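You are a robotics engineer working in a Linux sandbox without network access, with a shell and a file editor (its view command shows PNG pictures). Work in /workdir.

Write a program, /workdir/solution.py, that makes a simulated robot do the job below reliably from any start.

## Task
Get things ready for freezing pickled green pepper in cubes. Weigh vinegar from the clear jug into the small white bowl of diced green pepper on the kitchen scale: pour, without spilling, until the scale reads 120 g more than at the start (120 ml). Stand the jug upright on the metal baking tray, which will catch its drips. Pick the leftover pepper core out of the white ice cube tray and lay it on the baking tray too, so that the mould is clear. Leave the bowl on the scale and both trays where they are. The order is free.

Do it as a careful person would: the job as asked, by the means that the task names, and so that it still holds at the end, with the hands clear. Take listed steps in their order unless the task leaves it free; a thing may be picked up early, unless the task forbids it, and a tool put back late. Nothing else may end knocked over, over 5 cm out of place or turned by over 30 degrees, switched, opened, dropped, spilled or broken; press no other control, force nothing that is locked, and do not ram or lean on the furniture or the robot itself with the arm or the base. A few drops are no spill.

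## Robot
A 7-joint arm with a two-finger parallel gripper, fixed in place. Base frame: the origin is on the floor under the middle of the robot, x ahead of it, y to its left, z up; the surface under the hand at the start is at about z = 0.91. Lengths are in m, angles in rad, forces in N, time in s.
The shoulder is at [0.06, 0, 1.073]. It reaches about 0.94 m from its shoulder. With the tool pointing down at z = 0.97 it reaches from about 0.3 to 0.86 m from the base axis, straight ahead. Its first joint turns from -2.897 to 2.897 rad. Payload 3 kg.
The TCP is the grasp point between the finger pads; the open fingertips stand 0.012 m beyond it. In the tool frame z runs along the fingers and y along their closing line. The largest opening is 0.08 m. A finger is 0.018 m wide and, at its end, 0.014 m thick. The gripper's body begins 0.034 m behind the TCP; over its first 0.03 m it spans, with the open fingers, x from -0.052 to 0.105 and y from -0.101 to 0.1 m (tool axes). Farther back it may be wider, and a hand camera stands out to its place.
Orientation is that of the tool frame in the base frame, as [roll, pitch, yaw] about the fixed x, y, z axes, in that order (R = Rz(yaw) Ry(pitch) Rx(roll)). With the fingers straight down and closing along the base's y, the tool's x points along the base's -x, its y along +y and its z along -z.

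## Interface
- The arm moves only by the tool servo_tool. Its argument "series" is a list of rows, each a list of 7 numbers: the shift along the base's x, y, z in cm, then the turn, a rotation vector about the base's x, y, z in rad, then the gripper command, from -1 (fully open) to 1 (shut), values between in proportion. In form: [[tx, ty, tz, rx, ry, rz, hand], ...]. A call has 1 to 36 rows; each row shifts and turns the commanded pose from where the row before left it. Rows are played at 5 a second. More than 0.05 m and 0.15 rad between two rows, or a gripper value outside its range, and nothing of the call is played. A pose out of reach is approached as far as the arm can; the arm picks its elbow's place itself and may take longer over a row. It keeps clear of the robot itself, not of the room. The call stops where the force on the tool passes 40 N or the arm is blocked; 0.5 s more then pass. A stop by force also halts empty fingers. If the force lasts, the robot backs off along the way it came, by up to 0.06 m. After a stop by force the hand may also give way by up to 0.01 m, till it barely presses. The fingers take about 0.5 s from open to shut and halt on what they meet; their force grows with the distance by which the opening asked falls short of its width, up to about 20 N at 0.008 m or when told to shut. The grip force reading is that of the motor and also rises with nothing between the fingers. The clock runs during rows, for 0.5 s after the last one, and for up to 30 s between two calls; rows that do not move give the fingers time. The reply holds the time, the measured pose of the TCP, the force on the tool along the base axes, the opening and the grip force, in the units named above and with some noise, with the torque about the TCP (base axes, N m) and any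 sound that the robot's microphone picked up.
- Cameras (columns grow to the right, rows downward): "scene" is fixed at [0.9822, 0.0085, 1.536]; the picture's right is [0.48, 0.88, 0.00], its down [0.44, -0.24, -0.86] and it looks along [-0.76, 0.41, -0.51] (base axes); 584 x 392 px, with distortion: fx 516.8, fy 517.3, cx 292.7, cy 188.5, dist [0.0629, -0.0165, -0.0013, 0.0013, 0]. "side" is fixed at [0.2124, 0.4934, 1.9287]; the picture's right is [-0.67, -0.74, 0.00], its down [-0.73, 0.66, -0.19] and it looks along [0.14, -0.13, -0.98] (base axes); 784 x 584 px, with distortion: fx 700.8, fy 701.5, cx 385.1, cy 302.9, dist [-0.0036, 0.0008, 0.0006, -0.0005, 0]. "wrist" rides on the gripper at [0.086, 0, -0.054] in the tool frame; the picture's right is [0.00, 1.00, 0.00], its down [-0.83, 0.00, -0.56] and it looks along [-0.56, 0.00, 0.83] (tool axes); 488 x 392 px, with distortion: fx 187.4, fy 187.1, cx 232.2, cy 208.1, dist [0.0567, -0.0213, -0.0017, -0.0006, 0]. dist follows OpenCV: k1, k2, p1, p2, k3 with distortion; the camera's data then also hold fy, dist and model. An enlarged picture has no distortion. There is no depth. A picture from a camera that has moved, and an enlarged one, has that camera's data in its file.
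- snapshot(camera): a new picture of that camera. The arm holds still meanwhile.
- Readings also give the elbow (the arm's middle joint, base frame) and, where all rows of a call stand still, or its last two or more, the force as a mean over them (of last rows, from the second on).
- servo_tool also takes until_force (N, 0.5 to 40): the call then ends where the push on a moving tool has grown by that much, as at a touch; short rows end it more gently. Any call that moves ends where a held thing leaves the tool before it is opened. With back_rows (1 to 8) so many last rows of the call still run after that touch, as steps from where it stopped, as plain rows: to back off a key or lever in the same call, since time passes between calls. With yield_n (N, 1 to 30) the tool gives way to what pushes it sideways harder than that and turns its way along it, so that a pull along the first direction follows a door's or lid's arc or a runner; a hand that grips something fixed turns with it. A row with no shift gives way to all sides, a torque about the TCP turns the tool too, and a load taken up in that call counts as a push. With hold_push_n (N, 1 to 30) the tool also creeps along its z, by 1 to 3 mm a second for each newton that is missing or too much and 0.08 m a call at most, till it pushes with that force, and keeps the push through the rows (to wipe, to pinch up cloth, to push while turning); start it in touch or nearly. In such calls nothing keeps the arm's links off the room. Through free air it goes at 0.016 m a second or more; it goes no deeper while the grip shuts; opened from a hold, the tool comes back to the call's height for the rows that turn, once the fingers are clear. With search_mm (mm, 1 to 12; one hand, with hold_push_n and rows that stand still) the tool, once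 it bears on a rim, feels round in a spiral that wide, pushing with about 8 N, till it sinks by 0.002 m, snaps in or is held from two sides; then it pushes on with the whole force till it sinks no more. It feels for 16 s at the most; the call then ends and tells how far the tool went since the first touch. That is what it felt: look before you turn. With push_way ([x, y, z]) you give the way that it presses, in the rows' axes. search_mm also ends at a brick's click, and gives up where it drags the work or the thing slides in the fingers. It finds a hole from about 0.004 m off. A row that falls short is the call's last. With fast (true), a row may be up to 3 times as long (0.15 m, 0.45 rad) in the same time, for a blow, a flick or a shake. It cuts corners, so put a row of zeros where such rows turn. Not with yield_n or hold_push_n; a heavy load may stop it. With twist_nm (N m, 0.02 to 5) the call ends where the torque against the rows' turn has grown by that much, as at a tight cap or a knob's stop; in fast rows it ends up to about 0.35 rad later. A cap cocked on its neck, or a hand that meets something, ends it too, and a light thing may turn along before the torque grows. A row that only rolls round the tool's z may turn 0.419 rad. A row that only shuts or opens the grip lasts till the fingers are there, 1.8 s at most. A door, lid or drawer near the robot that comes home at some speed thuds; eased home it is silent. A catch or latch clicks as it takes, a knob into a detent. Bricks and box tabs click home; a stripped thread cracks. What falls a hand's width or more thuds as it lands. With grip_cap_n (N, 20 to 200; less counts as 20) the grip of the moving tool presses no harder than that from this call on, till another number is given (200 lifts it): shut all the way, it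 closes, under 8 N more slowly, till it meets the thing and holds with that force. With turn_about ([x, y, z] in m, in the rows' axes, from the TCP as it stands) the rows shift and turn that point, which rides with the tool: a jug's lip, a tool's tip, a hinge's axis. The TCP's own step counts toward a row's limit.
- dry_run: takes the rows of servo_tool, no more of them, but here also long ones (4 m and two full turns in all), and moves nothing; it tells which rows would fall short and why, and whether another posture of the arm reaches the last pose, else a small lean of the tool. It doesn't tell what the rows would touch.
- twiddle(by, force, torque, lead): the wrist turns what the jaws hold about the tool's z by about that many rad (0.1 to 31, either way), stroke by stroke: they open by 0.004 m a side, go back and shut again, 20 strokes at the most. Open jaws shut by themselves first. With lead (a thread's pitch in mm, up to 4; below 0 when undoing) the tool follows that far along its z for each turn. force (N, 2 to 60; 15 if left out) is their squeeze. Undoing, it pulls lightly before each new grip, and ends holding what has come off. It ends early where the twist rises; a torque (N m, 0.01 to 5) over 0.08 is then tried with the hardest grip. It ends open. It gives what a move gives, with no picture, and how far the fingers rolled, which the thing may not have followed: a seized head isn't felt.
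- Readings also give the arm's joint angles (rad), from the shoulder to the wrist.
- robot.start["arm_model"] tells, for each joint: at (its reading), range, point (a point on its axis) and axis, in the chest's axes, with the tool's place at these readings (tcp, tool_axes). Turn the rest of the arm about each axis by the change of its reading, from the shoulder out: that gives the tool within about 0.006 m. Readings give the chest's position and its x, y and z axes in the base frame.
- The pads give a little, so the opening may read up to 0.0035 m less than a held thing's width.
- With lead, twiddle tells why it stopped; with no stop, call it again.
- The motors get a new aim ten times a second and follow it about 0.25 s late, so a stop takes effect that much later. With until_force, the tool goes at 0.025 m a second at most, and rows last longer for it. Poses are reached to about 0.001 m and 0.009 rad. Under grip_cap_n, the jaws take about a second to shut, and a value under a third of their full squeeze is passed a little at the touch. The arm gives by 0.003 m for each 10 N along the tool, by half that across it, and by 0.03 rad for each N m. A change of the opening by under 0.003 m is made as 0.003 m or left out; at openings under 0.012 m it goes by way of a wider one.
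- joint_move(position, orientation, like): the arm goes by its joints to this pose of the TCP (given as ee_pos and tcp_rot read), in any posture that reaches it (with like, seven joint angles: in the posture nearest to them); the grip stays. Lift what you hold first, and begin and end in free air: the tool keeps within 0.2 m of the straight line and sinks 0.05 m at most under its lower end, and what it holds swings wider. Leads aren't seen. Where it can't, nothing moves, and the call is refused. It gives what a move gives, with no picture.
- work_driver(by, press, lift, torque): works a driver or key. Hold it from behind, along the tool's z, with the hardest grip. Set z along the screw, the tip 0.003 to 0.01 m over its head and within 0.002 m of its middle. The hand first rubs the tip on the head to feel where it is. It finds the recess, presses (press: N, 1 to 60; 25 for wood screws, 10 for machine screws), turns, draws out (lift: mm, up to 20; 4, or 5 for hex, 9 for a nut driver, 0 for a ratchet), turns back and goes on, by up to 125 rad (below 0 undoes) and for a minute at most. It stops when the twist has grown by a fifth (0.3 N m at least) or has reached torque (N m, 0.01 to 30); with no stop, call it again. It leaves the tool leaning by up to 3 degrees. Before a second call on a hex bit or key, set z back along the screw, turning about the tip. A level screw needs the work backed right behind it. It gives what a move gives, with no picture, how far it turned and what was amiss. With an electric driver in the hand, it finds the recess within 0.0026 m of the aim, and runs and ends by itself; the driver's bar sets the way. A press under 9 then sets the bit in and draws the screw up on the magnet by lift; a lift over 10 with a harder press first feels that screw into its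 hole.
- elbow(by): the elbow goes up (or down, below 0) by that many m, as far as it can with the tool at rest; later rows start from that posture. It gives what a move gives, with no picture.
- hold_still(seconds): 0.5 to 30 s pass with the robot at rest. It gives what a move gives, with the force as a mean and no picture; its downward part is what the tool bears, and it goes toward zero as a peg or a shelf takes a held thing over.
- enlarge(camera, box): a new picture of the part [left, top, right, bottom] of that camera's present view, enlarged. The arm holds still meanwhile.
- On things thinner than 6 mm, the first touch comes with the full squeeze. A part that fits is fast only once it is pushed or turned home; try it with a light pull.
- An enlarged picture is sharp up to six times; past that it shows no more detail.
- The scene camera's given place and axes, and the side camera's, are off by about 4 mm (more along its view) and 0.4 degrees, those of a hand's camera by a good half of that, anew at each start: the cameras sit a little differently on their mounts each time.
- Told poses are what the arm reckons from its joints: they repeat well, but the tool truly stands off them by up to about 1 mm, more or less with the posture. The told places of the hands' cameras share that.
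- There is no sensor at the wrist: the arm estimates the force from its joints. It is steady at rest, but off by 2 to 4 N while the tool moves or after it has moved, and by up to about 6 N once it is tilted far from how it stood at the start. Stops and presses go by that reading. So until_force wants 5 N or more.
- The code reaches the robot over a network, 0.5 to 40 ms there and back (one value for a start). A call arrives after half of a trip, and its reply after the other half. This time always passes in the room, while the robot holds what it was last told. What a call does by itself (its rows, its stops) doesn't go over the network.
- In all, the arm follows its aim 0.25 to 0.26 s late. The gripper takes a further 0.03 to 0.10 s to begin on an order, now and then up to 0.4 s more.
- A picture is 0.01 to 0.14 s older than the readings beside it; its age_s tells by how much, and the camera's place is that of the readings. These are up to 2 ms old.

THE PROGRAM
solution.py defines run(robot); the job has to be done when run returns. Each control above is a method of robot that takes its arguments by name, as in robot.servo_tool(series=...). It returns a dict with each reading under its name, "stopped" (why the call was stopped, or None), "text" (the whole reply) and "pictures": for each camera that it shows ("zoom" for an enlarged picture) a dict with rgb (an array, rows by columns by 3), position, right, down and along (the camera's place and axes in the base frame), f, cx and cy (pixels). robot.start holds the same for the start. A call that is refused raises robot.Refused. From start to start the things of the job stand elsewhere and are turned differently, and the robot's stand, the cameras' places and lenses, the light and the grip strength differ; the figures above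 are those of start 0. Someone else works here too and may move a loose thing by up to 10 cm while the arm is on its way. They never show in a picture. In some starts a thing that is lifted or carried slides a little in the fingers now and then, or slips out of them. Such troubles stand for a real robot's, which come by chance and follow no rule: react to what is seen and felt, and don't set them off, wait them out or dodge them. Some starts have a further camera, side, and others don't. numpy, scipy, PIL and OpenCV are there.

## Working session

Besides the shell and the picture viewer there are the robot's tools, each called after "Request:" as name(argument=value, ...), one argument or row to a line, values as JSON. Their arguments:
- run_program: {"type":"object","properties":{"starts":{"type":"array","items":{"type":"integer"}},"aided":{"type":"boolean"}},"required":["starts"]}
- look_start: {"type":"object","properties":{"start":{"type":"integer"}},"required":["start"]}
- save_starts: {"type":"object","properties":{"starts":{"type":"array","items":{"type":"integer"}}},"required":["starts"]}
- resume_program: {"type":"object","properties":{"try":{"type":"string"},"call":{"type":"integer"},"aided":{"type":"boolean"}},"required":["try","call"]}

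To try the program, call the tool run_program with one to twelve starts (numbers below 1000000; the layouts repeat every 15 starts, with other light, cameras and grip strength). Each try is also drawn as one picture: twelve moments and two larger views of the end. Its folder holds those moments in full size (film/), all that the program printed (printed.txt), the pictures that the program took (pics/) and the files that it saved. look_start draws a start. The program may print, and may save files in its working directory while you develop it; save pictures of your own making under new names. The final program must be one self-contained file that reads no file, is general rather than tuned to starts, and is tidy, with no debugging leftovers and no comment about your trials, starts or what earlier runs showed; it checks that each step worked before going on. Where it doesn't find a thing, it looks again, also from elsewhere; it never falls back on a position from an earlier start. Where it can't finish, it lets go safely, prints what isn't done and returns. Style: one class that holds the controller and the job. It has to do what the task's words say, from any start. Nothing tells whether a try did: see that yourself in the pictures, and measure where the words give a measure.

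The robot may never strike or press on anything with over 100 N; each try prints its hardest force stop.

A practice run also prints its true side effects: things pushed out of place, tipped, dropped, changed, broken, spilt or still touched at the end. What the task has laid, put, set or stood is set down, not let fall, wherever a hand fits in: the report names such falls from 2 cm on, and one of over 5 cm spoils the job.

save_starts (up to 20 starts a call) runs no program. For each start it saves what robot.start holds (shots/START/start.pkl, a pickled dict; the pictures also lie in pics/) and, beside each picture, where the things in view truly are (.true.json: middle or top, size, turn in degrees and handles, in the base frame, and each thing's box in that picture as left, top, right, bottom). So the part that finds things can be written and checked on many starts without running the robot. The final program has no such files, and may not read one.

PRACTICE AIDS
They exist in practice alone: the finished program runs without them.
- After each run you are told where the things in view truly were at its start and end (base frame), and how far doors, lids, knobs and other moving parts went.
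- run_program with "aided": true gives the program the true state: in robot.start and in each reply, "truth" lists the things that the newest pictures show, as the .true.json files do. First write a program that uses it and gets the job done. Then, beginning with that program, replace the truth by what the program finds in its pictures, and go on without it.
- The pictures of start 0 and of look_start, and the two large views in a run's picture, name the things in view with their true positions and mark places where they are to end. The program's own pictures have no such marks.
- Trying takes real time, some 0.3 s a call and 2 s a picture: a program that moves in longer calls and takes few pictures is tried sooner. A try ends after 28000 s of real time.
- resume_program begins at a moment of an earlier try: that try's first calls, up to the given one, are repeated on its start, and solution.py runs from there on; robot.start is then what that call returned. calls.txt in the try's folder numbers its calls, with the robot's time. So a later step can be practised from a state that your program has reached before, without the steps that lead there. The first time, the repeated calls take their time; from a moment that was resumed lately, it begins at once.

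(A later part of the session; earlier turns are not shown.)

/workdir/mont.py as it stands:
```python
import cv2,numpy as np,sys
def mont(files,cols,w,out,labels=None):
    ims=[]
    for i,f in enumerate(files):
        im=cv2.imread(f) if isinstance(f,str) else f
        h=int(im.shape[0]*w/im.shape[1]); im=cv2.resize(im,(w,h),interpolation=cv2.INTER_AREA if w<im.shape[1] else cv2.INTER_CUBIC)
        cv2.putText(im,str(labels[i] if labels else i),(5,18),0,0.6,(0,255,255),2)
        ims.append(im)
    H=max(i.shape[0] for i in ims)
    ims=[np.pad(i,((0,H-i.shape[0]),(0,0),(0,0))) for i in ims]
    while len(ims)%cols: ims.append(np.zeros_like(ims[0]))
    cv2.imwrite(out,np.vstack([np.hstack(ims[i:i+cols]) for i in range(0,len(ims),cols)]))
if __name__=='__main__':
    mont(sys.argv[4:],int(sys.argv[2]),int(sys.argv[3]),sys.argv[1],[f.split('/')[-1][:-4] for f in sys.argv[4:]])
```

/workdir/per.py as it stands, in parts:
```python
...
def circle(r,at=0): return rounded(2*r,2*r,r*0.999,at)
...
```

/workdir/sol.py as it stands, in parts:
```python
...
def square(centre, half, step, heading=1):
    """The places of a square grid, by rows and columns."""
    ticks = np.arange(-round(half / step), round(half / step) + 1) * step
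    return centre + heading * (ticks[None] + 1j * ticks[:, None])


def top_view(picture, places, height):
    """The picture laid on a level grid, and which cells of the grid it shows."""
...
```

Request:
run_program(
  starts=[2,3,4,5,6,7],
  aided=true,
)

```text
start 2: the program ran to its end; ended at 149 s after 198 calls; force stops 0; side effects: none; picture: runs/014_start2/film.png
truly, at the start (base frame, m): measuring jug middle [0.57, 0.424, 0.982], turned -4.0 degrees; small white bowl middle [0.45, 0.676, 0.961], turned 135.0 degrees; tray top [0.414, 0.218, 0.916], turned -59.0 degrees; red pepper core middle [0.176, 0.513, 0.958], turned -140.0 degrees; kitchen scale tare button middle [0.414, 0.562, 0.929], slid to -0.0 (shut 0.0, open 0.002); baking tray middle [0.414, 0.218, 0.921], turned -59.0 degrees; ice cube tray middle [0.195, 0.506, 0.926], turned -135.0 degrees; dish soap flip lid middle [0.76, 0.477, 1.129], turned to -0.0 degrees (shut 0.0, open 150.0); green pepper chunk middle [0.448, 0.645, 0.935], turned -94.0 degrees; green pepper chunk middle [0.421, 0.663, 0.935], turned -149.0 degrees; green pepper chunk middle [0.475, 0.659, 0.935], turned -37.0 degrees; kitchen scale middle [0.436, 0.662, 0.919], turned -45.0 degrees; green pepper chunk middle [0.424, 0.692, 0.935], turned 152.0 degrees; green pepper chunk middle [0.477, 0.691, 0.935], turned 23.0 degrees
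truly, at the end (base frame, m): measuring jug middle [0.446, 0.168, 0.989], turned -48.0 degrees; small white bowl middle [0.45, 0.676, 0.961], turned 135.0 degrees; tray top [0.414, 0.218, 0.916], turned -59.0 degrees; red pepper core middle [0.366, 0.293, 0.932], turned -149.0 degrees; baking tray middle [0.414, 0.218, 0.921], turned -59.0 degrees
truly, parts that move: kitchen scale tare button slides from 0 (shut) to 2 (open) mm: -0 at the start, -0 to -0 on the way, -0 at the end; dish soap flip lid turns from 0 (shut) to 150 (open) degrees: -0 at the start, -0 to -0 on the way, -0 at the end; tap spout turns from 0 (shut) to 60 (open) degrees: 0 at the start, 0 to 0 on the way, 0 at the end

start 3: the program ran to its end; ended at 157 s after 197 calls; force stops 0; side effects: none; picture: runs/014_start3/film.png
truly, at the start (base frame, m): measuring jug middle [0.575, 0.439, 0.982], turned 137.0 degrees; small white bowl middle [0.421, 0.654, 0.961], turned 135.0 degrees; tray top [0.315, 0.318, 0.914], turned 53.0 degrees; red pepper core middle [0.147, 0.491, 0.958], turned -140.0 degrees; ice cube tray middle [0.166, 0.484, 0.926], turned -135.0 degrees; kitchen scale tare button middle [0.385, 0.54, 0.929], slid to -0.0 (shut 0.0, open 0.002); baking tray middle [0.315, 0.318, 0.919], turned 53.0 degrees; green pepper chunk middle [0.392, 0.641, 0.935], turned -149.0 degrees; green pepper chunk middle [0.419, 0.623, 0.935], turned -94.0 degrees; green pepper chunk middle [0.395, 0.67, 0.935], turned 152.0 degrees
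truly, at the end (base frame, m): measuring jug middle [0.355, 0.346, 0.986], turned -47.0 degrees; small white bowl middle [0.421, 0.654, 0.961], turned 135.0 degrees; tray top [0.315, 0.318, 0.914], turned 53.0 degrees; red pepper core middle [0.259, 0.25, 0.931], turned 142.0 degrees; baking tray middle [0.315, 0.318, 0.919], turned 53.0 degrees; kitchen scale tare button middle [0.385, 0.54, 0.929], slid to -0.0 (shut 0.0, open 0.002); ice cube tray middle [0.166, 0.484, 0.926], turned -135.0 degrees; green pepper chunk middle [0.392, 0.622, 0.935], turned -91.0 degrees; green pepper chunk middle [0.392, 0.647, 0.935], turned 78.0 degrees; top sink unit drawer middle [0.351, 0.393, 0.788], slid to 0.0 (shut 0.0, open 0.475); kitchen scale middle [0.407, 0.64, 0.919], turned -45.0 degrees; green pepper chunk middle [0.445, 0.641, 0.935], turned 19.0 degrees; dish soap flip lid middle [0.732, 0.456, 1.129], turned to -0.0 degrees (shut 0.0, open 150.0); green pepper chunk middle [0.443, 0.672, 0.935], turned 159.0 degrees; green pepper chunk middle [0.4, 0.69, 0.935], turned -126.0 degrees
truly, parts that move: kitchen scale tare button slides from 0 (shut) to 2 (open) mm: -0 at the start, -0 to -0 on the way, -0 at the end; top sink unit drawer slides from 0 (shut) to 475 (open) mm: 0 at the start, 0 to 0 on the way, 0 at the end; dish soap flip lid turns from 0 (shut) to 150 (open) degrees: -0 at the start, -0 to -0 on the way, -0 at the end

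start 4: the program ran to its end; ended at 174 s after 199 calls; force stops 0; side effects: none; picture: runs/014_start4/film.png
truly, at the start (base frame, m): measuring jug middle [0.606, 0.324, 0.982], turned -81.0 degrees; small white bowl middle [0.429, 0.584, 0.961], turned 135.0 degrees; tray top [0.363, 0.153, 0.914], turned -44.0 degrees; red pepper core middle [0.154, 0.421, 0.958], turned -140.0 degrees; ice cube tray middle [0.174, 0.414, 0.926], turned -135.0 degrees; kitchen scale tare button middle [0.392, 0.47, 0.929], slid to -0.0 (shut 0.0, open 0.002); green pepper chunk middle [0.4, 0.571, 0.935], turned -149.0 degrees; green pepper chunk middle [0.427, 0.553, 0.935], turned -94.0 degrees; kitchen scale middle [0.414, 0.57, 0.919], turned -45.0 degrees; green pepper chunk middle [0.403, 0.6, 0.935], turned 152.0 degrees; baking tray middle [0.363, 0.153, 0.919], turned -44.0 degrees; green pepper chunk middle [0.454, 0.567, 0.935], turned -37.0 degrees; green pepper chunk middle [0.456, 0.599, 0.935], turned 23.0 degrees
truly, at the end (base frame, m): measuring jug middle [0.408, 0.106, 0.986], turned -51.0 degrees; small white bowl middle [0.429, 0.584, 0.961], turned 135.0 degrees; tray top [0.363, 0.153, 0.914], turned -44.0 degrees; red pepper core middle [0.296, 0.211, 0.931], turned -135.0 degrees; baking tray middle [0.363, 0.153, 0.919], turned -44.0 degrees; kitchen scale tare button middle [0.392, 0.47, 0.929], slid to -0.0 (shut 0.0, open 0.002)
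truly, parts that move: kitchen scale tare button slides from 0 (shut) to 2 (open) mm: -0 at the start, -0 to -0 on the way, -0 at the end; second sink unit drawer slides from 0 (shut) to 475 (open) mm: 0 at the start, 0 to 0 on the way, 0 at the end; top sink unit drawer slides from 0 (shut) to 475 (open) mm: 0 at the start, 0 to 0 on the way, 0 at the end; dish soap flip lid turns from 0 (shut) to 150 (open) degrees: -0 at the start, -0 to -0 on the way, -0 at the end; tap spout turns from 0 (shut) to 60 (open) degrees: 0 at the start, 0 to 0 on the way, 0 at the end

start 5: the program ran to its end; ended at 134 s after 169 calls; force stops 0; side effects: none; picture: runs/014_start5/film.png
truly, at the start (base frame, m): measuring jug middle [0.51, 0.377, 0.982], turned -70.0 degrees; small white bowl middle [0.436, 0.591, 0.961], turned 135.0 degrees; tray top [0.348, 0.206, 0.914], turned 144.0 degrees; red pepper core middle [0.162, 0.428, 0.958], turned -140.0 degrees; baking tray middle [0.348, 0.206, 0.919], turned 144.0 degrees
truly, at the end (base frame, m): measuring jug middle [0.397, 0.166, 0.986], turned -52.0 degrees; small white bowl middle [0.436, 0.591, 0.961], turned 135.0 degrees; tray top [0.348, 0.206, 0.914], turned 144.0 degrees; red pepper core middle [0.275, 0.255, 0.931], turned -126.0 degrees; baking tray middle [0.348, 0.206, 0.919], turned 144.0 degrees; kitchen scale tare button middle [0.4, 0.477, 0.929], slid to -0.0 (shut 0.0, open 0.002); ice cube tray middle [0.181, 0.421, 0.926], turned -135.0 degrees; dish soap flip lid middle [0.746, 0.393, 1.129], turned to -0.0 degrees (shut 0.0, open 150.0)
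truly, parts that move: kitchen scale tare button slides from 0 (shut) to 2 (open) mm: -0 at the start, -0 to -0 on the way, -0 at the end; top sink unit drawer slides from 0 (shut) to 475 (open) mm: 0 at the start, 0 to 0 on the way, 0 at the end; second sink unit drawer slides from 0 (shut) to 475 (open) mm: 0 at the start, 0 to 0 on the way, 0 at the end; dish soap flip lid turns from 0 (shut) to 150 (open) degrees: -0 at the start, -0 to -0 on the way, -0 at the end; tap spout turns from 0 (shut) to 60 (open) degrees: 0 at the start, 0 to 0 on the way, 0 at the end

start 6: the program ran to its end; ended at 151 s after 196 calls; force stops 0; side effects: none; picture: runs/014_start6/film.png
truly, at the start (base frame, m): measuring jug middle [0.556, 0.308, 0.982], turned 138.0 degrees; small white bowl middle [0.374, 0.6, 0.961], turned 135.0 degrees; tray top [0.328, 0.195, 0.914], turned 133.0 degrees; red pepper core middle [0.1, 0.437, 0.958], turned -140.0 degrees; ice cube tray middle [0.12, 0.43, 0.926], turned -135.0 degrees; baking tray middle [0.328, 0.195, 0.919], turned 133.0 degrees; kitchen scale tare button middle [0.338, 0.486, 0.929], slid to -0.0 (shut 0.0, open 0.002); green pepper chunk middle [0.372, 0.569, 0.935], turned -94.0 degrees; green pepper chunk middle [0.345, 0.587, 0.935], turned -149.0 degrees; kitchen scale middle [0.36, 0.586, 0.919], turned -45.0 degrees; green pepper chunk middle [0.399, 0.583, 0.935], turned -37.0 degrees; green pepper chunk middle [0.349, 0.617, 0.935], turned 152.0 degrees
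truly, at the end (base frame, m): measuring jug middle [0.372, 0.148, 0.986], turned -47.0 degrees; small white bowl middle [0.374, 0.6, 0.961], turned 135.0 degrees; tray top [0.328, 0.195, 0.914], turned 133.0 degrees; red pepper core middle [0.266, 0.257, 0.931], turned -139.0 degrees; baking tray middle [0.328, 0.195, 0.919], turned 133.0 degrees; dish soap flip lid middle [0.685, 0.402, 1.129], turned to -0.0 degrees (shut 0.0, open 150.0); kitchen scale tare button middle [0.338, 0.486, 0.929], slid to -0.0 (shut 0.0, open 0.002)
truly, parts that move: kitchen scale tare button slides from 0 (shut) to 2 (open) mm: -0 at the start, -0 to -0 on the way, -0 at the end; dish soap flip lid turns from 0 (shut) to 150 (open) degrees: -0 at the start, -0 to -0 on the way, -0 at the end; top sink unit drawer slides from 0 (shut) to 475 (open) mm: 0 at the start, 0 to 0 on the way, 0 at the end; tap spout turns from 0 (shut) to 60 (open) degrees: 0 at the start, 0 to 0 on the way, 0 at the end

start 7: the program ran to its end; ended at 140 s after 164 calls; force stops 0; side effects: none; picture: runs/014_start7/film.png
truly, at the start (base frame, m): measuring jug middle [0.547, 0.401, 0.982], turned 87.0 degrees; small white bowl middle [0.429, 0.646, 0.961], turned 135.0 degrees; tray top [0.351, 0.272, 0.914], turned 135.0 degrees; red pepper core middle [0.155, 0.483, 0.958], turned -140.0 degrees; baking tray middle [0.351, 0.272, 0.919], turned 135.0 degrees; dish soap flip lid middle [0.739, 0.448, 1.129], turned to -0.0 degrees (shut 0.0, open 150.0)
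truly, at the end (base frame, m): measuring jug middle [0.395, 0.228, 0.986], turned -49.0 degrees; small white bowl middle [0.429, 0.646, 0.961], turned 135.0 degrees; tray top [0.351, 0.272, 0.914], turned 135.0 degrees; red pepper core middle [0.286, 0.331, 0.931], turned -136.0 degrees; baking tray middle [0.351, 0.272, 0.919], turned 135.0 degrees; kitchen scale tare button middle [0.392, 0.532, 0.929], slid to -0.0 (shut 0.0, open 0.002); ice cube tray middle [0.174, 0.477, 0.926], turned -135.0 degrees; dish soap flip lid middle [0.739, 0.448, 1.129], turned to -0.0 degrees (shut 0.0, open 150.0)
truly, parts that move: dish soap flip lid turns from 0 (shut) to 150 (open) degrees: -0 at the start, -0 to -0 on the way, -0 at the end; kitchen scale tare button slides from 0 (shut) to 2 (open) mm: -0 at the start, -0 to -0 on the way, -0 at the end
```

```bash
cd /workdir; for s in 2 3 4 5 6 7; do echo "== $s"; cut -c1-330 runs/014_start$s/out.txt | grep -v "close 0.0[45][963]\|core over\|^first" | sed 's/ q \[.*//' ; done
```

```text
== 2
  core 6.9 [0.176, 0.513, 0.958] -140.0 21
  core 8.5 [0.176, 0.513, 0.958] -140.0 21
close 0.0402 0.041 3.2 15.9
core lifted 17.4 p [0.176, 0.5125, 1.0023] F [-0.5, 1.7, -1.5] w 0.041 g 2.3
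core down 24.0 p [0.369, 0.2937, 0.9299] F [3.2, 1.5, 1.4] w 0.0409 g 2.1
  core 28.9 [0.366, 0.293, 0.932] -149.0 2
jug gripped 42.2 p [0.6494, 0.4184, 1.0262] F [-0.7, -1.9, -0.3] w 0.022 g 20.0
  hold 51.2 30.9 0.0006 -0.0015 -0.0009 tilt 31 w 0.022
  hold 56.1 31.7 0.0010 -0.0019 -0.001 tilt 32 w 0.022
  hold 61.1 62.4 -0.0005 -0.0035 -0.0005 tilt 25 w 0.022
  hold 68.6 65.7 0.0005 -0.0030 -0.0007 tilt 49 w 0.0218
46.2:69 47.4:69 48.6:69 49.8:69 51.0:69 52.2:69 53.4:69 54.6:69 55.8:69 
  SLID [ 6.52e+01 -1.00e-03 -6.20e-03] 76.7
57.0:69 58.2:69 59.4:69 60.6:70 61.8:79 62.1:90 62.1:97 62.1:102 62.2:107 62.3:110 62.6:112 63.0:118 63.3:123 63.6:127 64.0:131 64.3:134 64.7:138 65.1:142 65.5:146 65.9:155 65.9:166 65.3:169 65.0:170 65.0:170 65.2:179 64.8:180 64.6:180 64.6:180 64.7:180 64.8:180 65.0:180 65.2:180 65.4:181 65.5:181 65.7:182 65.8:183 65.8:184 65.8
  hold 129.9 69.4 -0.0026 -0.0108 0.0002 tilt 32 w 0.0218
toe down 132.5 p [0.449, 0.1648, 1.1005] F [2.3, 1.0, 0.9] w 0.0218 g 25.1
  hold 137.8 37.0 -0.0034 -0.0143 -0.0004 tilt 1 w 0.0218
  MOVED jug 148.7 (-0.003+0.003j) 0
== 3
  core 6.6 [0.147, 0.491, 0.958] -140.0 21
  core 8.2 [0.147, 0.491, 0.958] -140.0 21
close 0.0402 0.0408 3.5 15.7
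core lifted 17.3 p [0.1468, 0.4909, 1.0021] F [0.4, 0.3, -1.1] w 0.0408 g 2.7
core down 24.7 p [0.262, 0.2482, 0.9289] F [1.0, 0.2, 1.4] w 0.0408 g 2.8
  core 29.6 [0.259, 0.25, 0.931] 142.0 1
jug gripped 46.5 p [0.5168, 0.4927, 1.0261] F [-0.5, 1.2, 1.5] w 0.022 g 19.1
  hold 55.6 41.9 -0.0002 -0.0030 -0.0003 tilt 42 w 0.022
  hold 65.8 42.2 0.0007 -0.0022 0.0 tilt 42 w 0.022
  hold 70.8 76.9 0.0008 -0.0038 0.0002 tilt 40 w 0.022
  hold 77.3 77.1 0.0003 -0.0035 0.0005 tilt 46 w 0.0219
46.2:69 47.4:69 48.6:69 49.8:69 51.0:69 52.2:69 53.4:69 54.6:69 55.8:69 57.0:69 58.2:69 59.4:69 60.6:70 61.8:74 62.4:85 62.6:95 62.5:102 62.5:108 62.5:112 62.7:115 63.0:117 63.5:122 63.9:125 64.3:131 64.6:135 64.9:139 65.3:144 65.6:149 65.9:156 66.0:160 66.0:165 66.0:175 65.4:169 65.7:179 65.3:180 65.1:180 65.1:181 65.1:181 65.2
  hold 137.1 87.4 -0.0011 -0.0037 -0.0002 tilt 38 w 0.0219
toe down 140.0 p [0.3398, 0.3631, 1.0975] F [-1.8, -0.4, -3.8] w 0.0219 g 18.8
  hold 145.3 50.9 0.0011 -0.0033 0.0002 tilt 1 w 0.022
== 4
  core 6.6 [0.154, 0.421, 0.958] -140.0 21
  core 8.1 [0.154, 0.421, 0.958] -140.0 21
close 0.0402 0.0408 2.7 14.6
close 0.0370 0.0393 11.2 15.5
core lifted 17.0 p [0.1534, 0.4208, 1.0026] F [0.1, 0.0, -1.5] w 0.0393 g 11.6
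  !! 31 23.0 stopped in row 7: the force on the tool changed by as much a [] [0.2993, 0.2145, 0.9326] [-0.9, 0.5, 0.3] [1.021, -0.482, -0.351, 2.936, -0.246, 0.682, 0.096]
core down 23.0 p [0.2993, 0.2145, 0.9326] F [-0.9, 0.5, 0.3] w 0.0393 g 11.0
  core 27.6 [0.296, 0.211, 0.931] -135.0 1
rim 41.4 p [0.5669, 0.2945, 1.0378] F [0.1, 0.2, 2.1] w 0.0046 g 34.5
rim turned 46.0 p [0.5482, 0.3485, 1.0472] F [0.2, -1.0, -4.9] w 0.0041 g 33.9
  MOVED jug 54.6 (-0.008+0.003j) 1
jug gripped 67.3 p [0.5248, 0.2808, 1.0259] F [-2.1, -1.3, 2.2] w 0.0219 g 19.6
  hold 76.3 31.0 -0.0005 -0.0020 0.0001 tilt 31 w 0.0219
  hold 89.7 32.2 -0.0001 -0.0025 0.0001 tilt 32 w 0.0219
  hold 94.6 64.9 0.0004 -0.0039 -0.0002 tilt 28 w 0.0219
  hold 101.8 70.1 -0.0009 -0.0027 -0.0006 tilt 51 w 0.0219
46.2:69 47.4:69 48.6:69 49.8:69 51.0:69 52.2:69 53.4:69 54.6:69 55.8:69 57.0:69 58.2:69 59.4:69 60.6:74 61.2:82 61.5:90 61.5:96 61.6:101 61.7:105 61.9:109 62.2:112 62.5:117 62.8:121 63.2:131 63.5:137 63.9:139 64.3:143 64.7:146 65.2:159 65.0:158 65.3:162 65.5:167 65.5:172 65.2:173 65.2:175 65.2:176 65.3:174 65.6:177 65.7:177 65.9
  hold 155.6 70.5 -0.0007 -0.0039 -0.0002 tilt 28 w 0.0219
toe down 158.3 p [0.4132, 0.1003, 1.0879] F [-2.2, -1.5, -3.0] w 0.0219 g 20.5
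  hold 163.6 44.2 0.0004 -0.0026 -0.0001 tilt 1 w 0.0219
== 5
  core 7.3 [0.162, 0.428, 0.958] -140.0 21
  core 8.9 [0.162, 0.428, 0.958] -140.0 21
close 0.0402 0.0409 2.9 16.2
close 0.0370 0.0393 10.4 17.7
core lifted 19.2 p [0.1614, 0.4277, 1.0023] F [-1.4, 2.2, -2.1] w 0.0393 g 10.3
  !! 31 25.1 stopped in row 7: the force on the tool changed by as much a [] [0.2765, 0.2578, 0.9334] [-0.5, 2.2, -0.9] [0.452, -0.447, 0.485, 2.889, 0.333, 0.684, -0.307]
core down 25.1 p [0.2765, 0.2578, 0.9334] F [-0.5, 2.2, -0.9] w 0.0393 g 10.6
  core 29.8 [0.275, 0.255, 0.931] -126.0 1
jug gripped 44.8 p [0.5372, 0.3019, 1.026] F [-0.8, 1.1, 2.2] w 0.022 g 19.2
  hold 53.8 34.2 0.0000 -0.0024 -0.0007 tilt 34 w 0.022
  hold 56.4 34.1 0.0006 -0.0028 -0.0005 tilt 34 w 0.022
  hold 61.4 70.1 -0.0014 -0.0035 -0.0005 tilt 35 w 0.022
  hold 68.2 71.3 -0.0015 -0.0039 0.0001 tilt 47 w 0.0219
46.2:69 47.4:69 48.6:69 49.8:69 51.0:69 52.2:69 53.4:69 54.6:69 55.8:69 57.0:69 58.2:69 59.4:69 60.6:73 61.2:81 61.5:90 61.6:97 61.6:102 61.7:106 62.0:110 62.2:114 62.5:119 62.8:122 63.2:127 63.6:130 64.0:135 64.3:139 64.6:143 65.0:145 65.4:155 65.5:162 65.3:164 65.3:168 65.3:171 65.3:173 65.3:175 65.3:181 64.9:183 64.7:187 
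  SLID [ 6.78e+01 -2.00e-04 -7.10e-03] 99.0
poured 188 102.7
  hold 115.3 69.9 -0.0010 -0.0067 -0.0005 tilt 30 w 0.0219
toe down 118.2 p [0.4002, 0.162, 1.0931] F [1.2, 0.5, -2.3] w 0.0219 g 19.3
  hold 123.5 41.5 0.0010 -0.0069 -0.0003 tilt 1 w 0.022
== 6
  core 6.8 [0.1, 0.437, 0.958] -140.0 21
  core 8.4 [0.1, 0.437, 0.958] -140.0 21
close 0.0402 0.0408 2.5 15.1
close 0.0370 0.0394 10.1 16.2
core lifted 17.8 p [0.1001, 0.437, 1.0021] F [0.4, 0.1, -0.7] w 0.0393 g 10.2
  !! 31 23.8 stopped in row 7: the force on the tool changed by as much a [] [0.2679, 0.2594, 0.9337] [-1.0, -0.3, -0.2] [1.127, -0.436, -0.274, 2.906, -0.182, 0.67, 0.276]
core down 23.8 p [0.2679, 0.2594, 0.9337] F [-1.0, -0.3, -0.2] w 0.0394 g 10.8
  core 28.5 [0.266, 0.257, 0.931] -139.0 1
jug gripped 42.3 p [0.4972, 0.3614, 1.0262] F [-1.4, 0.6, 0.7] w 0.022 g 17.8
  hold 51.3 36.5 0.0004 -0.0026 -0.0007 tilt 37 w 0.022
  hold 60.7 36.6 -0.0006 -0.0029 -0.0004 tilt 37 w 0.022
  hold 65.7 75.1 -0.0011 -0.0033 -0.001 tilt 38 w 0.0218
  hold 72.2 75.1 -0.0018 -0.0035 -0.0007 tilt 46 w 0.0218
46.2:69 47.4:69 48.6:69 49.8:69 51.0:69 52.2:69 53.4:69 54.6:69 55.8:69 57.0:69 58.2:69 59.4:69 60.6:69 61.8:75 62.3:85 62.5:94 62.4:102 62.3:108 62.3:112 62.5:116 62.8:118 63.2:119 63.7:123 64.2:128 64.6:134 64.8:139 65.0:143 65.3:147 65.7:153 65.9:158 66.0:169 65.5:166 65.7:169 65.8:172 65.9:173 66.0:180 65.7:183 65.4:184 65.2
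  hold 131.6 81.0 -0.0017 -0.0032 -0.0008 tilt 34 w 0.0218
toe down 134.4 p [0.3659, 0.155, 1.0944] F [0.7, -0.3, -2.8] w 0.0218 g 17.8
  hold 139.7 47.6 -0.0014 -0.0038 -0.0008 tilt 0 w 0.022
== 7
  core 7.1 [0.155, 0.483, 0.958] -140.0 21
  core 8.7 [0.155, 0.483, 0.958] -140.0 21
close 0.0402 0.0407 2.6 15.8
close 0.0370 0.0391 12.5 16.9
core lifted 18.5 p [0.1552, 0.4823, 1.0017] F [2.1, 0.9, -2.4] w 0.0391 g 12.3
  !! 31 24.4 stopped in row 6: the force on the tool changed by as much a [] [0.2887, 0.3346, 0.9375] [0.9, -0.4, -0.6] [0.613, -0.213, 0.374, 2.684, 0.127, 0.661, 0.094]
core down 24.4 p [0.2887, 0.3346, 0.9375] F [0.9, -0.4, -0.6] w 0.0391 g 12.2
  core 29.2 [0.286, 0.331, 0.931] -136.0 1
jug gripped 42.8 p [0.5517, 0.4803, 1.0255] F [2.0, 0.2, 1.3] w 0.0221 g 18.2
  hold 51.9 35.5 0.0004 -0.0016 -0.0007 tilt 36 w 0.0221
  hold 60.4 35.0 -0.0011 -0.0030 -0.0001 tilt 35 w 0.0221
  hold 65.4 72.0 -0.0006 -0.0028 -0.0004 tilt 35 w 0.0221
  hold 72.2 73.3 -0.0017 -0.0032 -0.0008 tilt 47 w 0.0218
46.2:69 47.4:69 48.6:69 49.8:69 51.0:69 52.2:69 53.4:69 54.6:69 55.8:69 57.0:69 58.2:69 59.4:69 60.6:71 61.4:78 61.8:89 61.8:97 61.8:102 62.0:106 62.2:110 62.5:114 62.8:119 63.1:124 63.4:128 63.8:133 64.1:138 64.3:142 64.7:146 65.0:149 65.4:156 65.6:165 65.4:167 65.4:172 65.2:173 65.2:176 65.1:177 65.2:186 poured 187 106.9
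  hold 120.4 76.5 -0.0015 -0.0027 -0.0004 tilt 31 w 0.0218
toe down 123.3 p [0.3952, 0.2262, 1.0905] F [1.7, 0.8, -2.7] w 0.0218 g 19.5
  hold 128.6 45.9 -0.0000 -0.0033 -0.0007 tilt 0 w 0.0218
```

```bash
cd /workdir; for s in 2 3 4 5 6 7; do echo "== $s"; tr '\n' ' ' < runs/014_start$s/out.txt | grep -o "[0-9.]*:1[4-9][0-9] \|poured [0-9]*" | sed 's/.*://' | tr -d '\n'; echo; done; grep -h "hold\|core down" runs/014_start{3,6}/out.txt | sed 's/.*q //' ; python3 mont.py v/m.png 8 195 $(ls runs/014_start4/pics/1[3-7]*_zoom.png | head -24)
```

```text
== 2
142 146 155 166 169 170 170 179 180 180 180 180 180 180 180 181 181 182 183 184 185 185 186 187 187 188 190 poured 190
== 3
144 149 156 160 165 175 169 179 180 180 181 181 181 181 181 181 182 182 183 184 185 185 186 187 188 190 poured 192
== 4
143 146 159 158 162 167 172 173 175 176 174 177 177 179 181 184 185 187 191 poured 196
== 5
143 145 155 162 164 168 171 173 175 181 183 187 poured 188
== 6
143 147 153 158 169 166 169 172 173 180 183 184 184 185 185 185 185 185 185 186 186 186 186 187 188 189 poured 189
== 7
142 146 149 156 165 167 172 173 176 177 186 poured 187
[0.923, -0.456, -0.04, 2.951, -0.035, 0.644, 1.56]
[0.862, 0.374, -0.087, 1.389, 0.035, 1.384, -1.616]
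[0.887, 0.119, -0.176, 1.73, 0.024, 1.293, 1.525]
[0.705, 0.183, -0.192, 1.705, 0.663, 1.459, 1.197]
[0.801, 0.342, -0.089, 1.477, 0.63, 1.239, 1.307]
[0.698, -0.255, -0.162, 2.278, 0.812, 1.41, 1.11]
[0.618, -0.058, -0.23, 2.316, 0.808, 1.361, 0.84]
[1.127, -0.436, -0.274, 2.906, -0.182, 0.67, 0.276]
[0.976, 0.035, -0.326, 1.861, 0.021, 1.248, -1.763]
[0.787, -0.098, -0.079, 1.99, -0.016, 1.251, 1.52]
[0.7, -0.021, -0.215, 1.951, 0.623, 1.435, 1.155]
[0.792, 0.112, -0.063, 1.784, 0.588, 1.161, 1.283]
[0.499, -0.415, -0.387, 2.353, 0.51, 1.669, 0.911]
[0.449, -0.122, -0.483, 2.335, 0.501, 1.557, 0.621]
```

View /workdir/v/m.png

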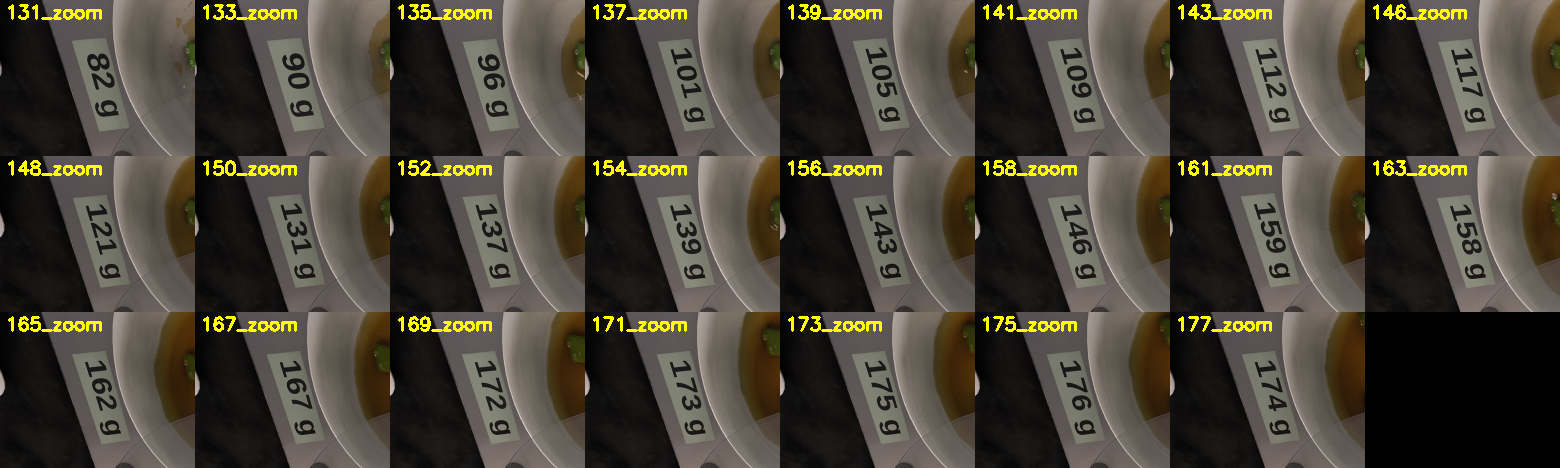

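```bash
cd /workdir
cat > logs.py <<'E'
from dev import *
def load(pat):
    out=[]
    for f in sorted(glob.glob(f'runs/{pat}/log.pkl')):
        for i,e in enumerate(pickle.load(open(f,'rb'))): e['id']=f.split('/')[1].replace('start','')+f':{i}'; out.append(e)
    return out
E
python3 - <<'E'
from logs import *
L=load('014_start[24]')
ims=[];lab=[]
for e in L:
    if e['kind']=='find' and e['name']=='jug':
        for p in e['pics']: ims.append(p['rgb'][...,::-1].copy()); lab.append(e['id'])
mont(ims,4,400,'v/m.png',lab)
E
```

```text
(no output)
```

View /workdir/v/m.png

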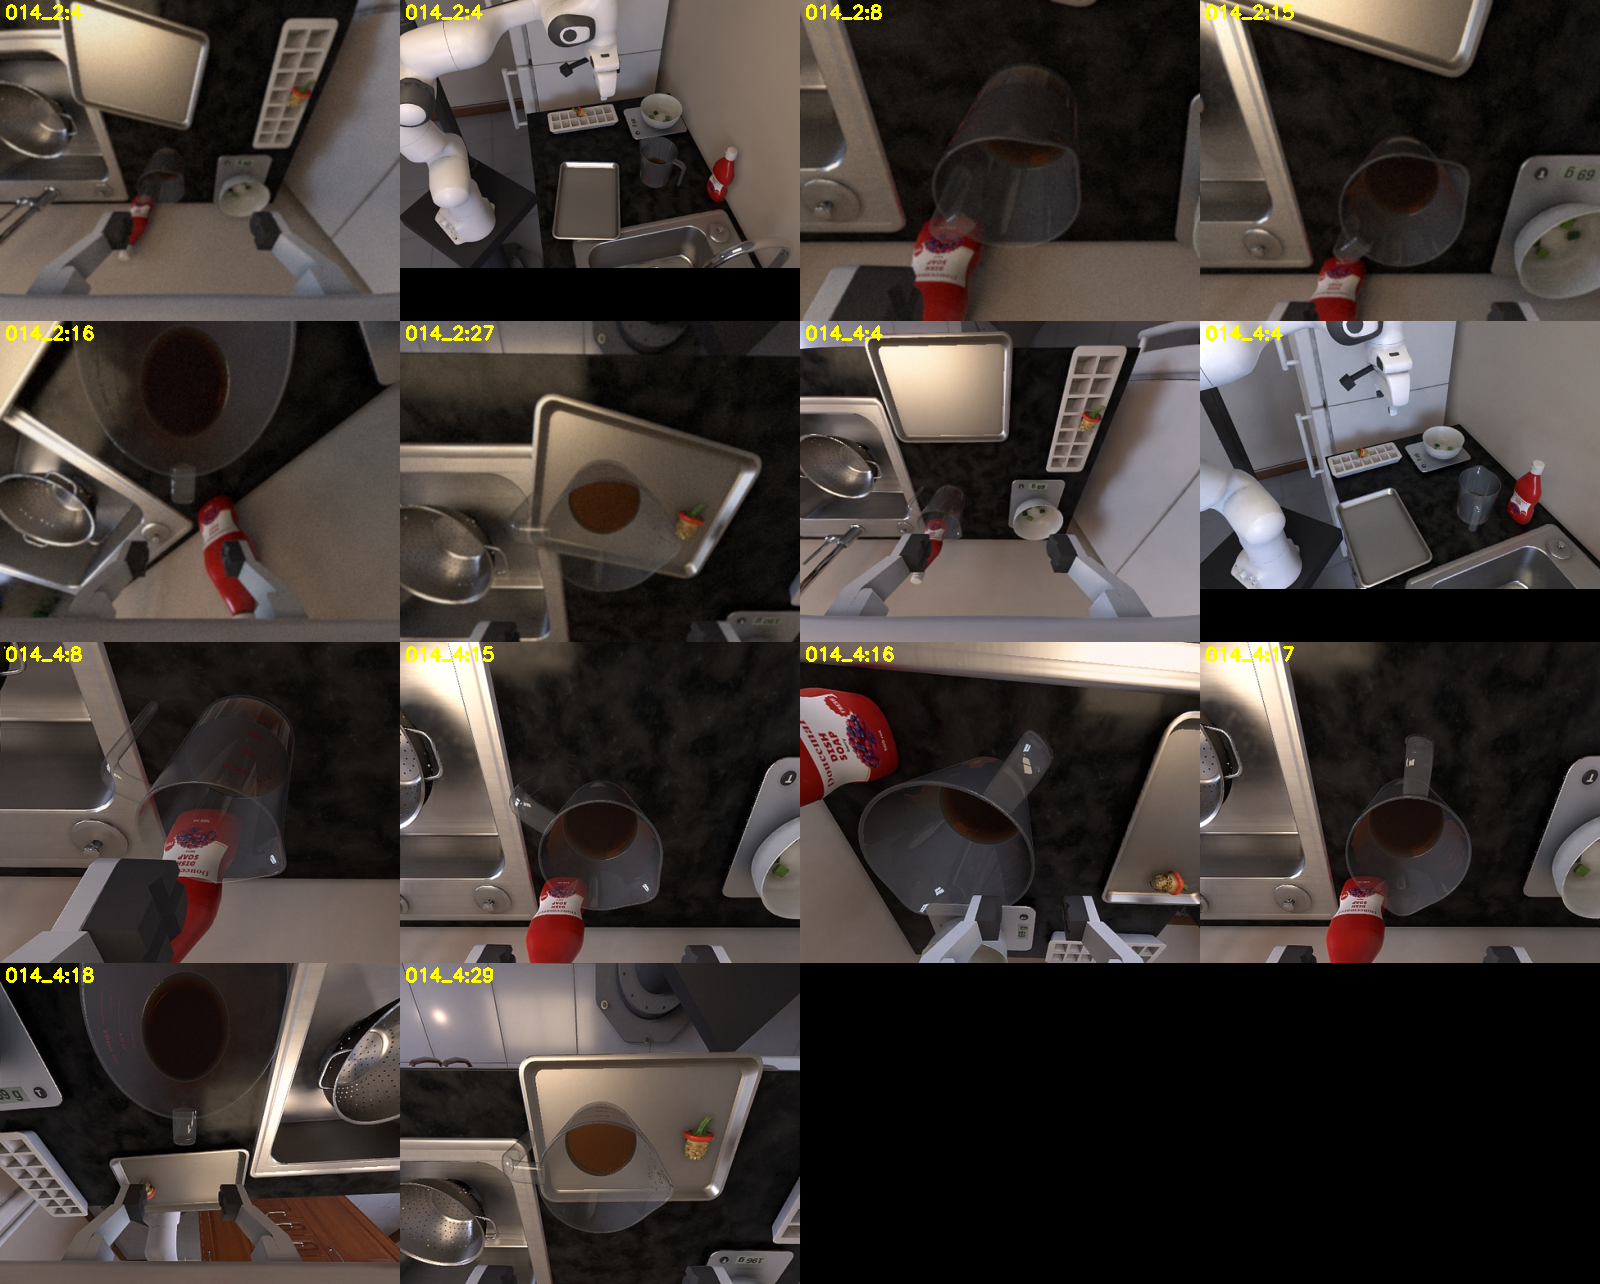

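```bash
cd /workdir; python3 - <<'E'
from logs import *
import sol
L=load('01[34]_start*')
out=[]
for h in (0.145,0.134):
  acc=0;cnt=0
  for e in L:
    if e['kind']=='find' and e['name']=='jug' and len(e['pics'])==1 and e['pose'][0][2]<1.25 and e['clock']<100:
        c,d=e['true']; v,ok=sol.top_view(e['pics'][0],sol.square(c,0.115,0.0003,d),h)
        g=cv2.GaussianBlur(np.log(v.mean(-1)+20),(0,0),1.5); gy,gx=np.gradient(g); m=np.hypot(gx,gy); m=m*m/(m*m+0.008**2)
        acc=acc+m*ok; cnt=cnt+ok
  im=cv2.cvtColor((255*np.clip(acc/np.maximum(cnt,1)*1.5,0,1)).astype(np.uint8),cv2.COLOR_GRAY2BGR); n=im.shape[0]//2
  a=np.linspace(-np.pi,np.pi,120,endpoint=False); r=(0.059+0.0135*np.exp(-(a/0.36)**2))*np.exp(1j*a)
  for q in r: cv2.circle(im,(int(n+q.real/0.0003),int(n+q.imag/0.0003)),1,(0,0,255),-1)
  for x in (-0.1,-0.09,-0.08,-0.07):
    for y in (-0.011,0.011): cv2.circle(im,(int(n+x/0.0003),int(n+y/0.0003)),2,(0,255,0),-1)
  out.append(im)
cv2.imwrite('v/m.png',np.hstack(out))
E
```

```text
(no output)
```

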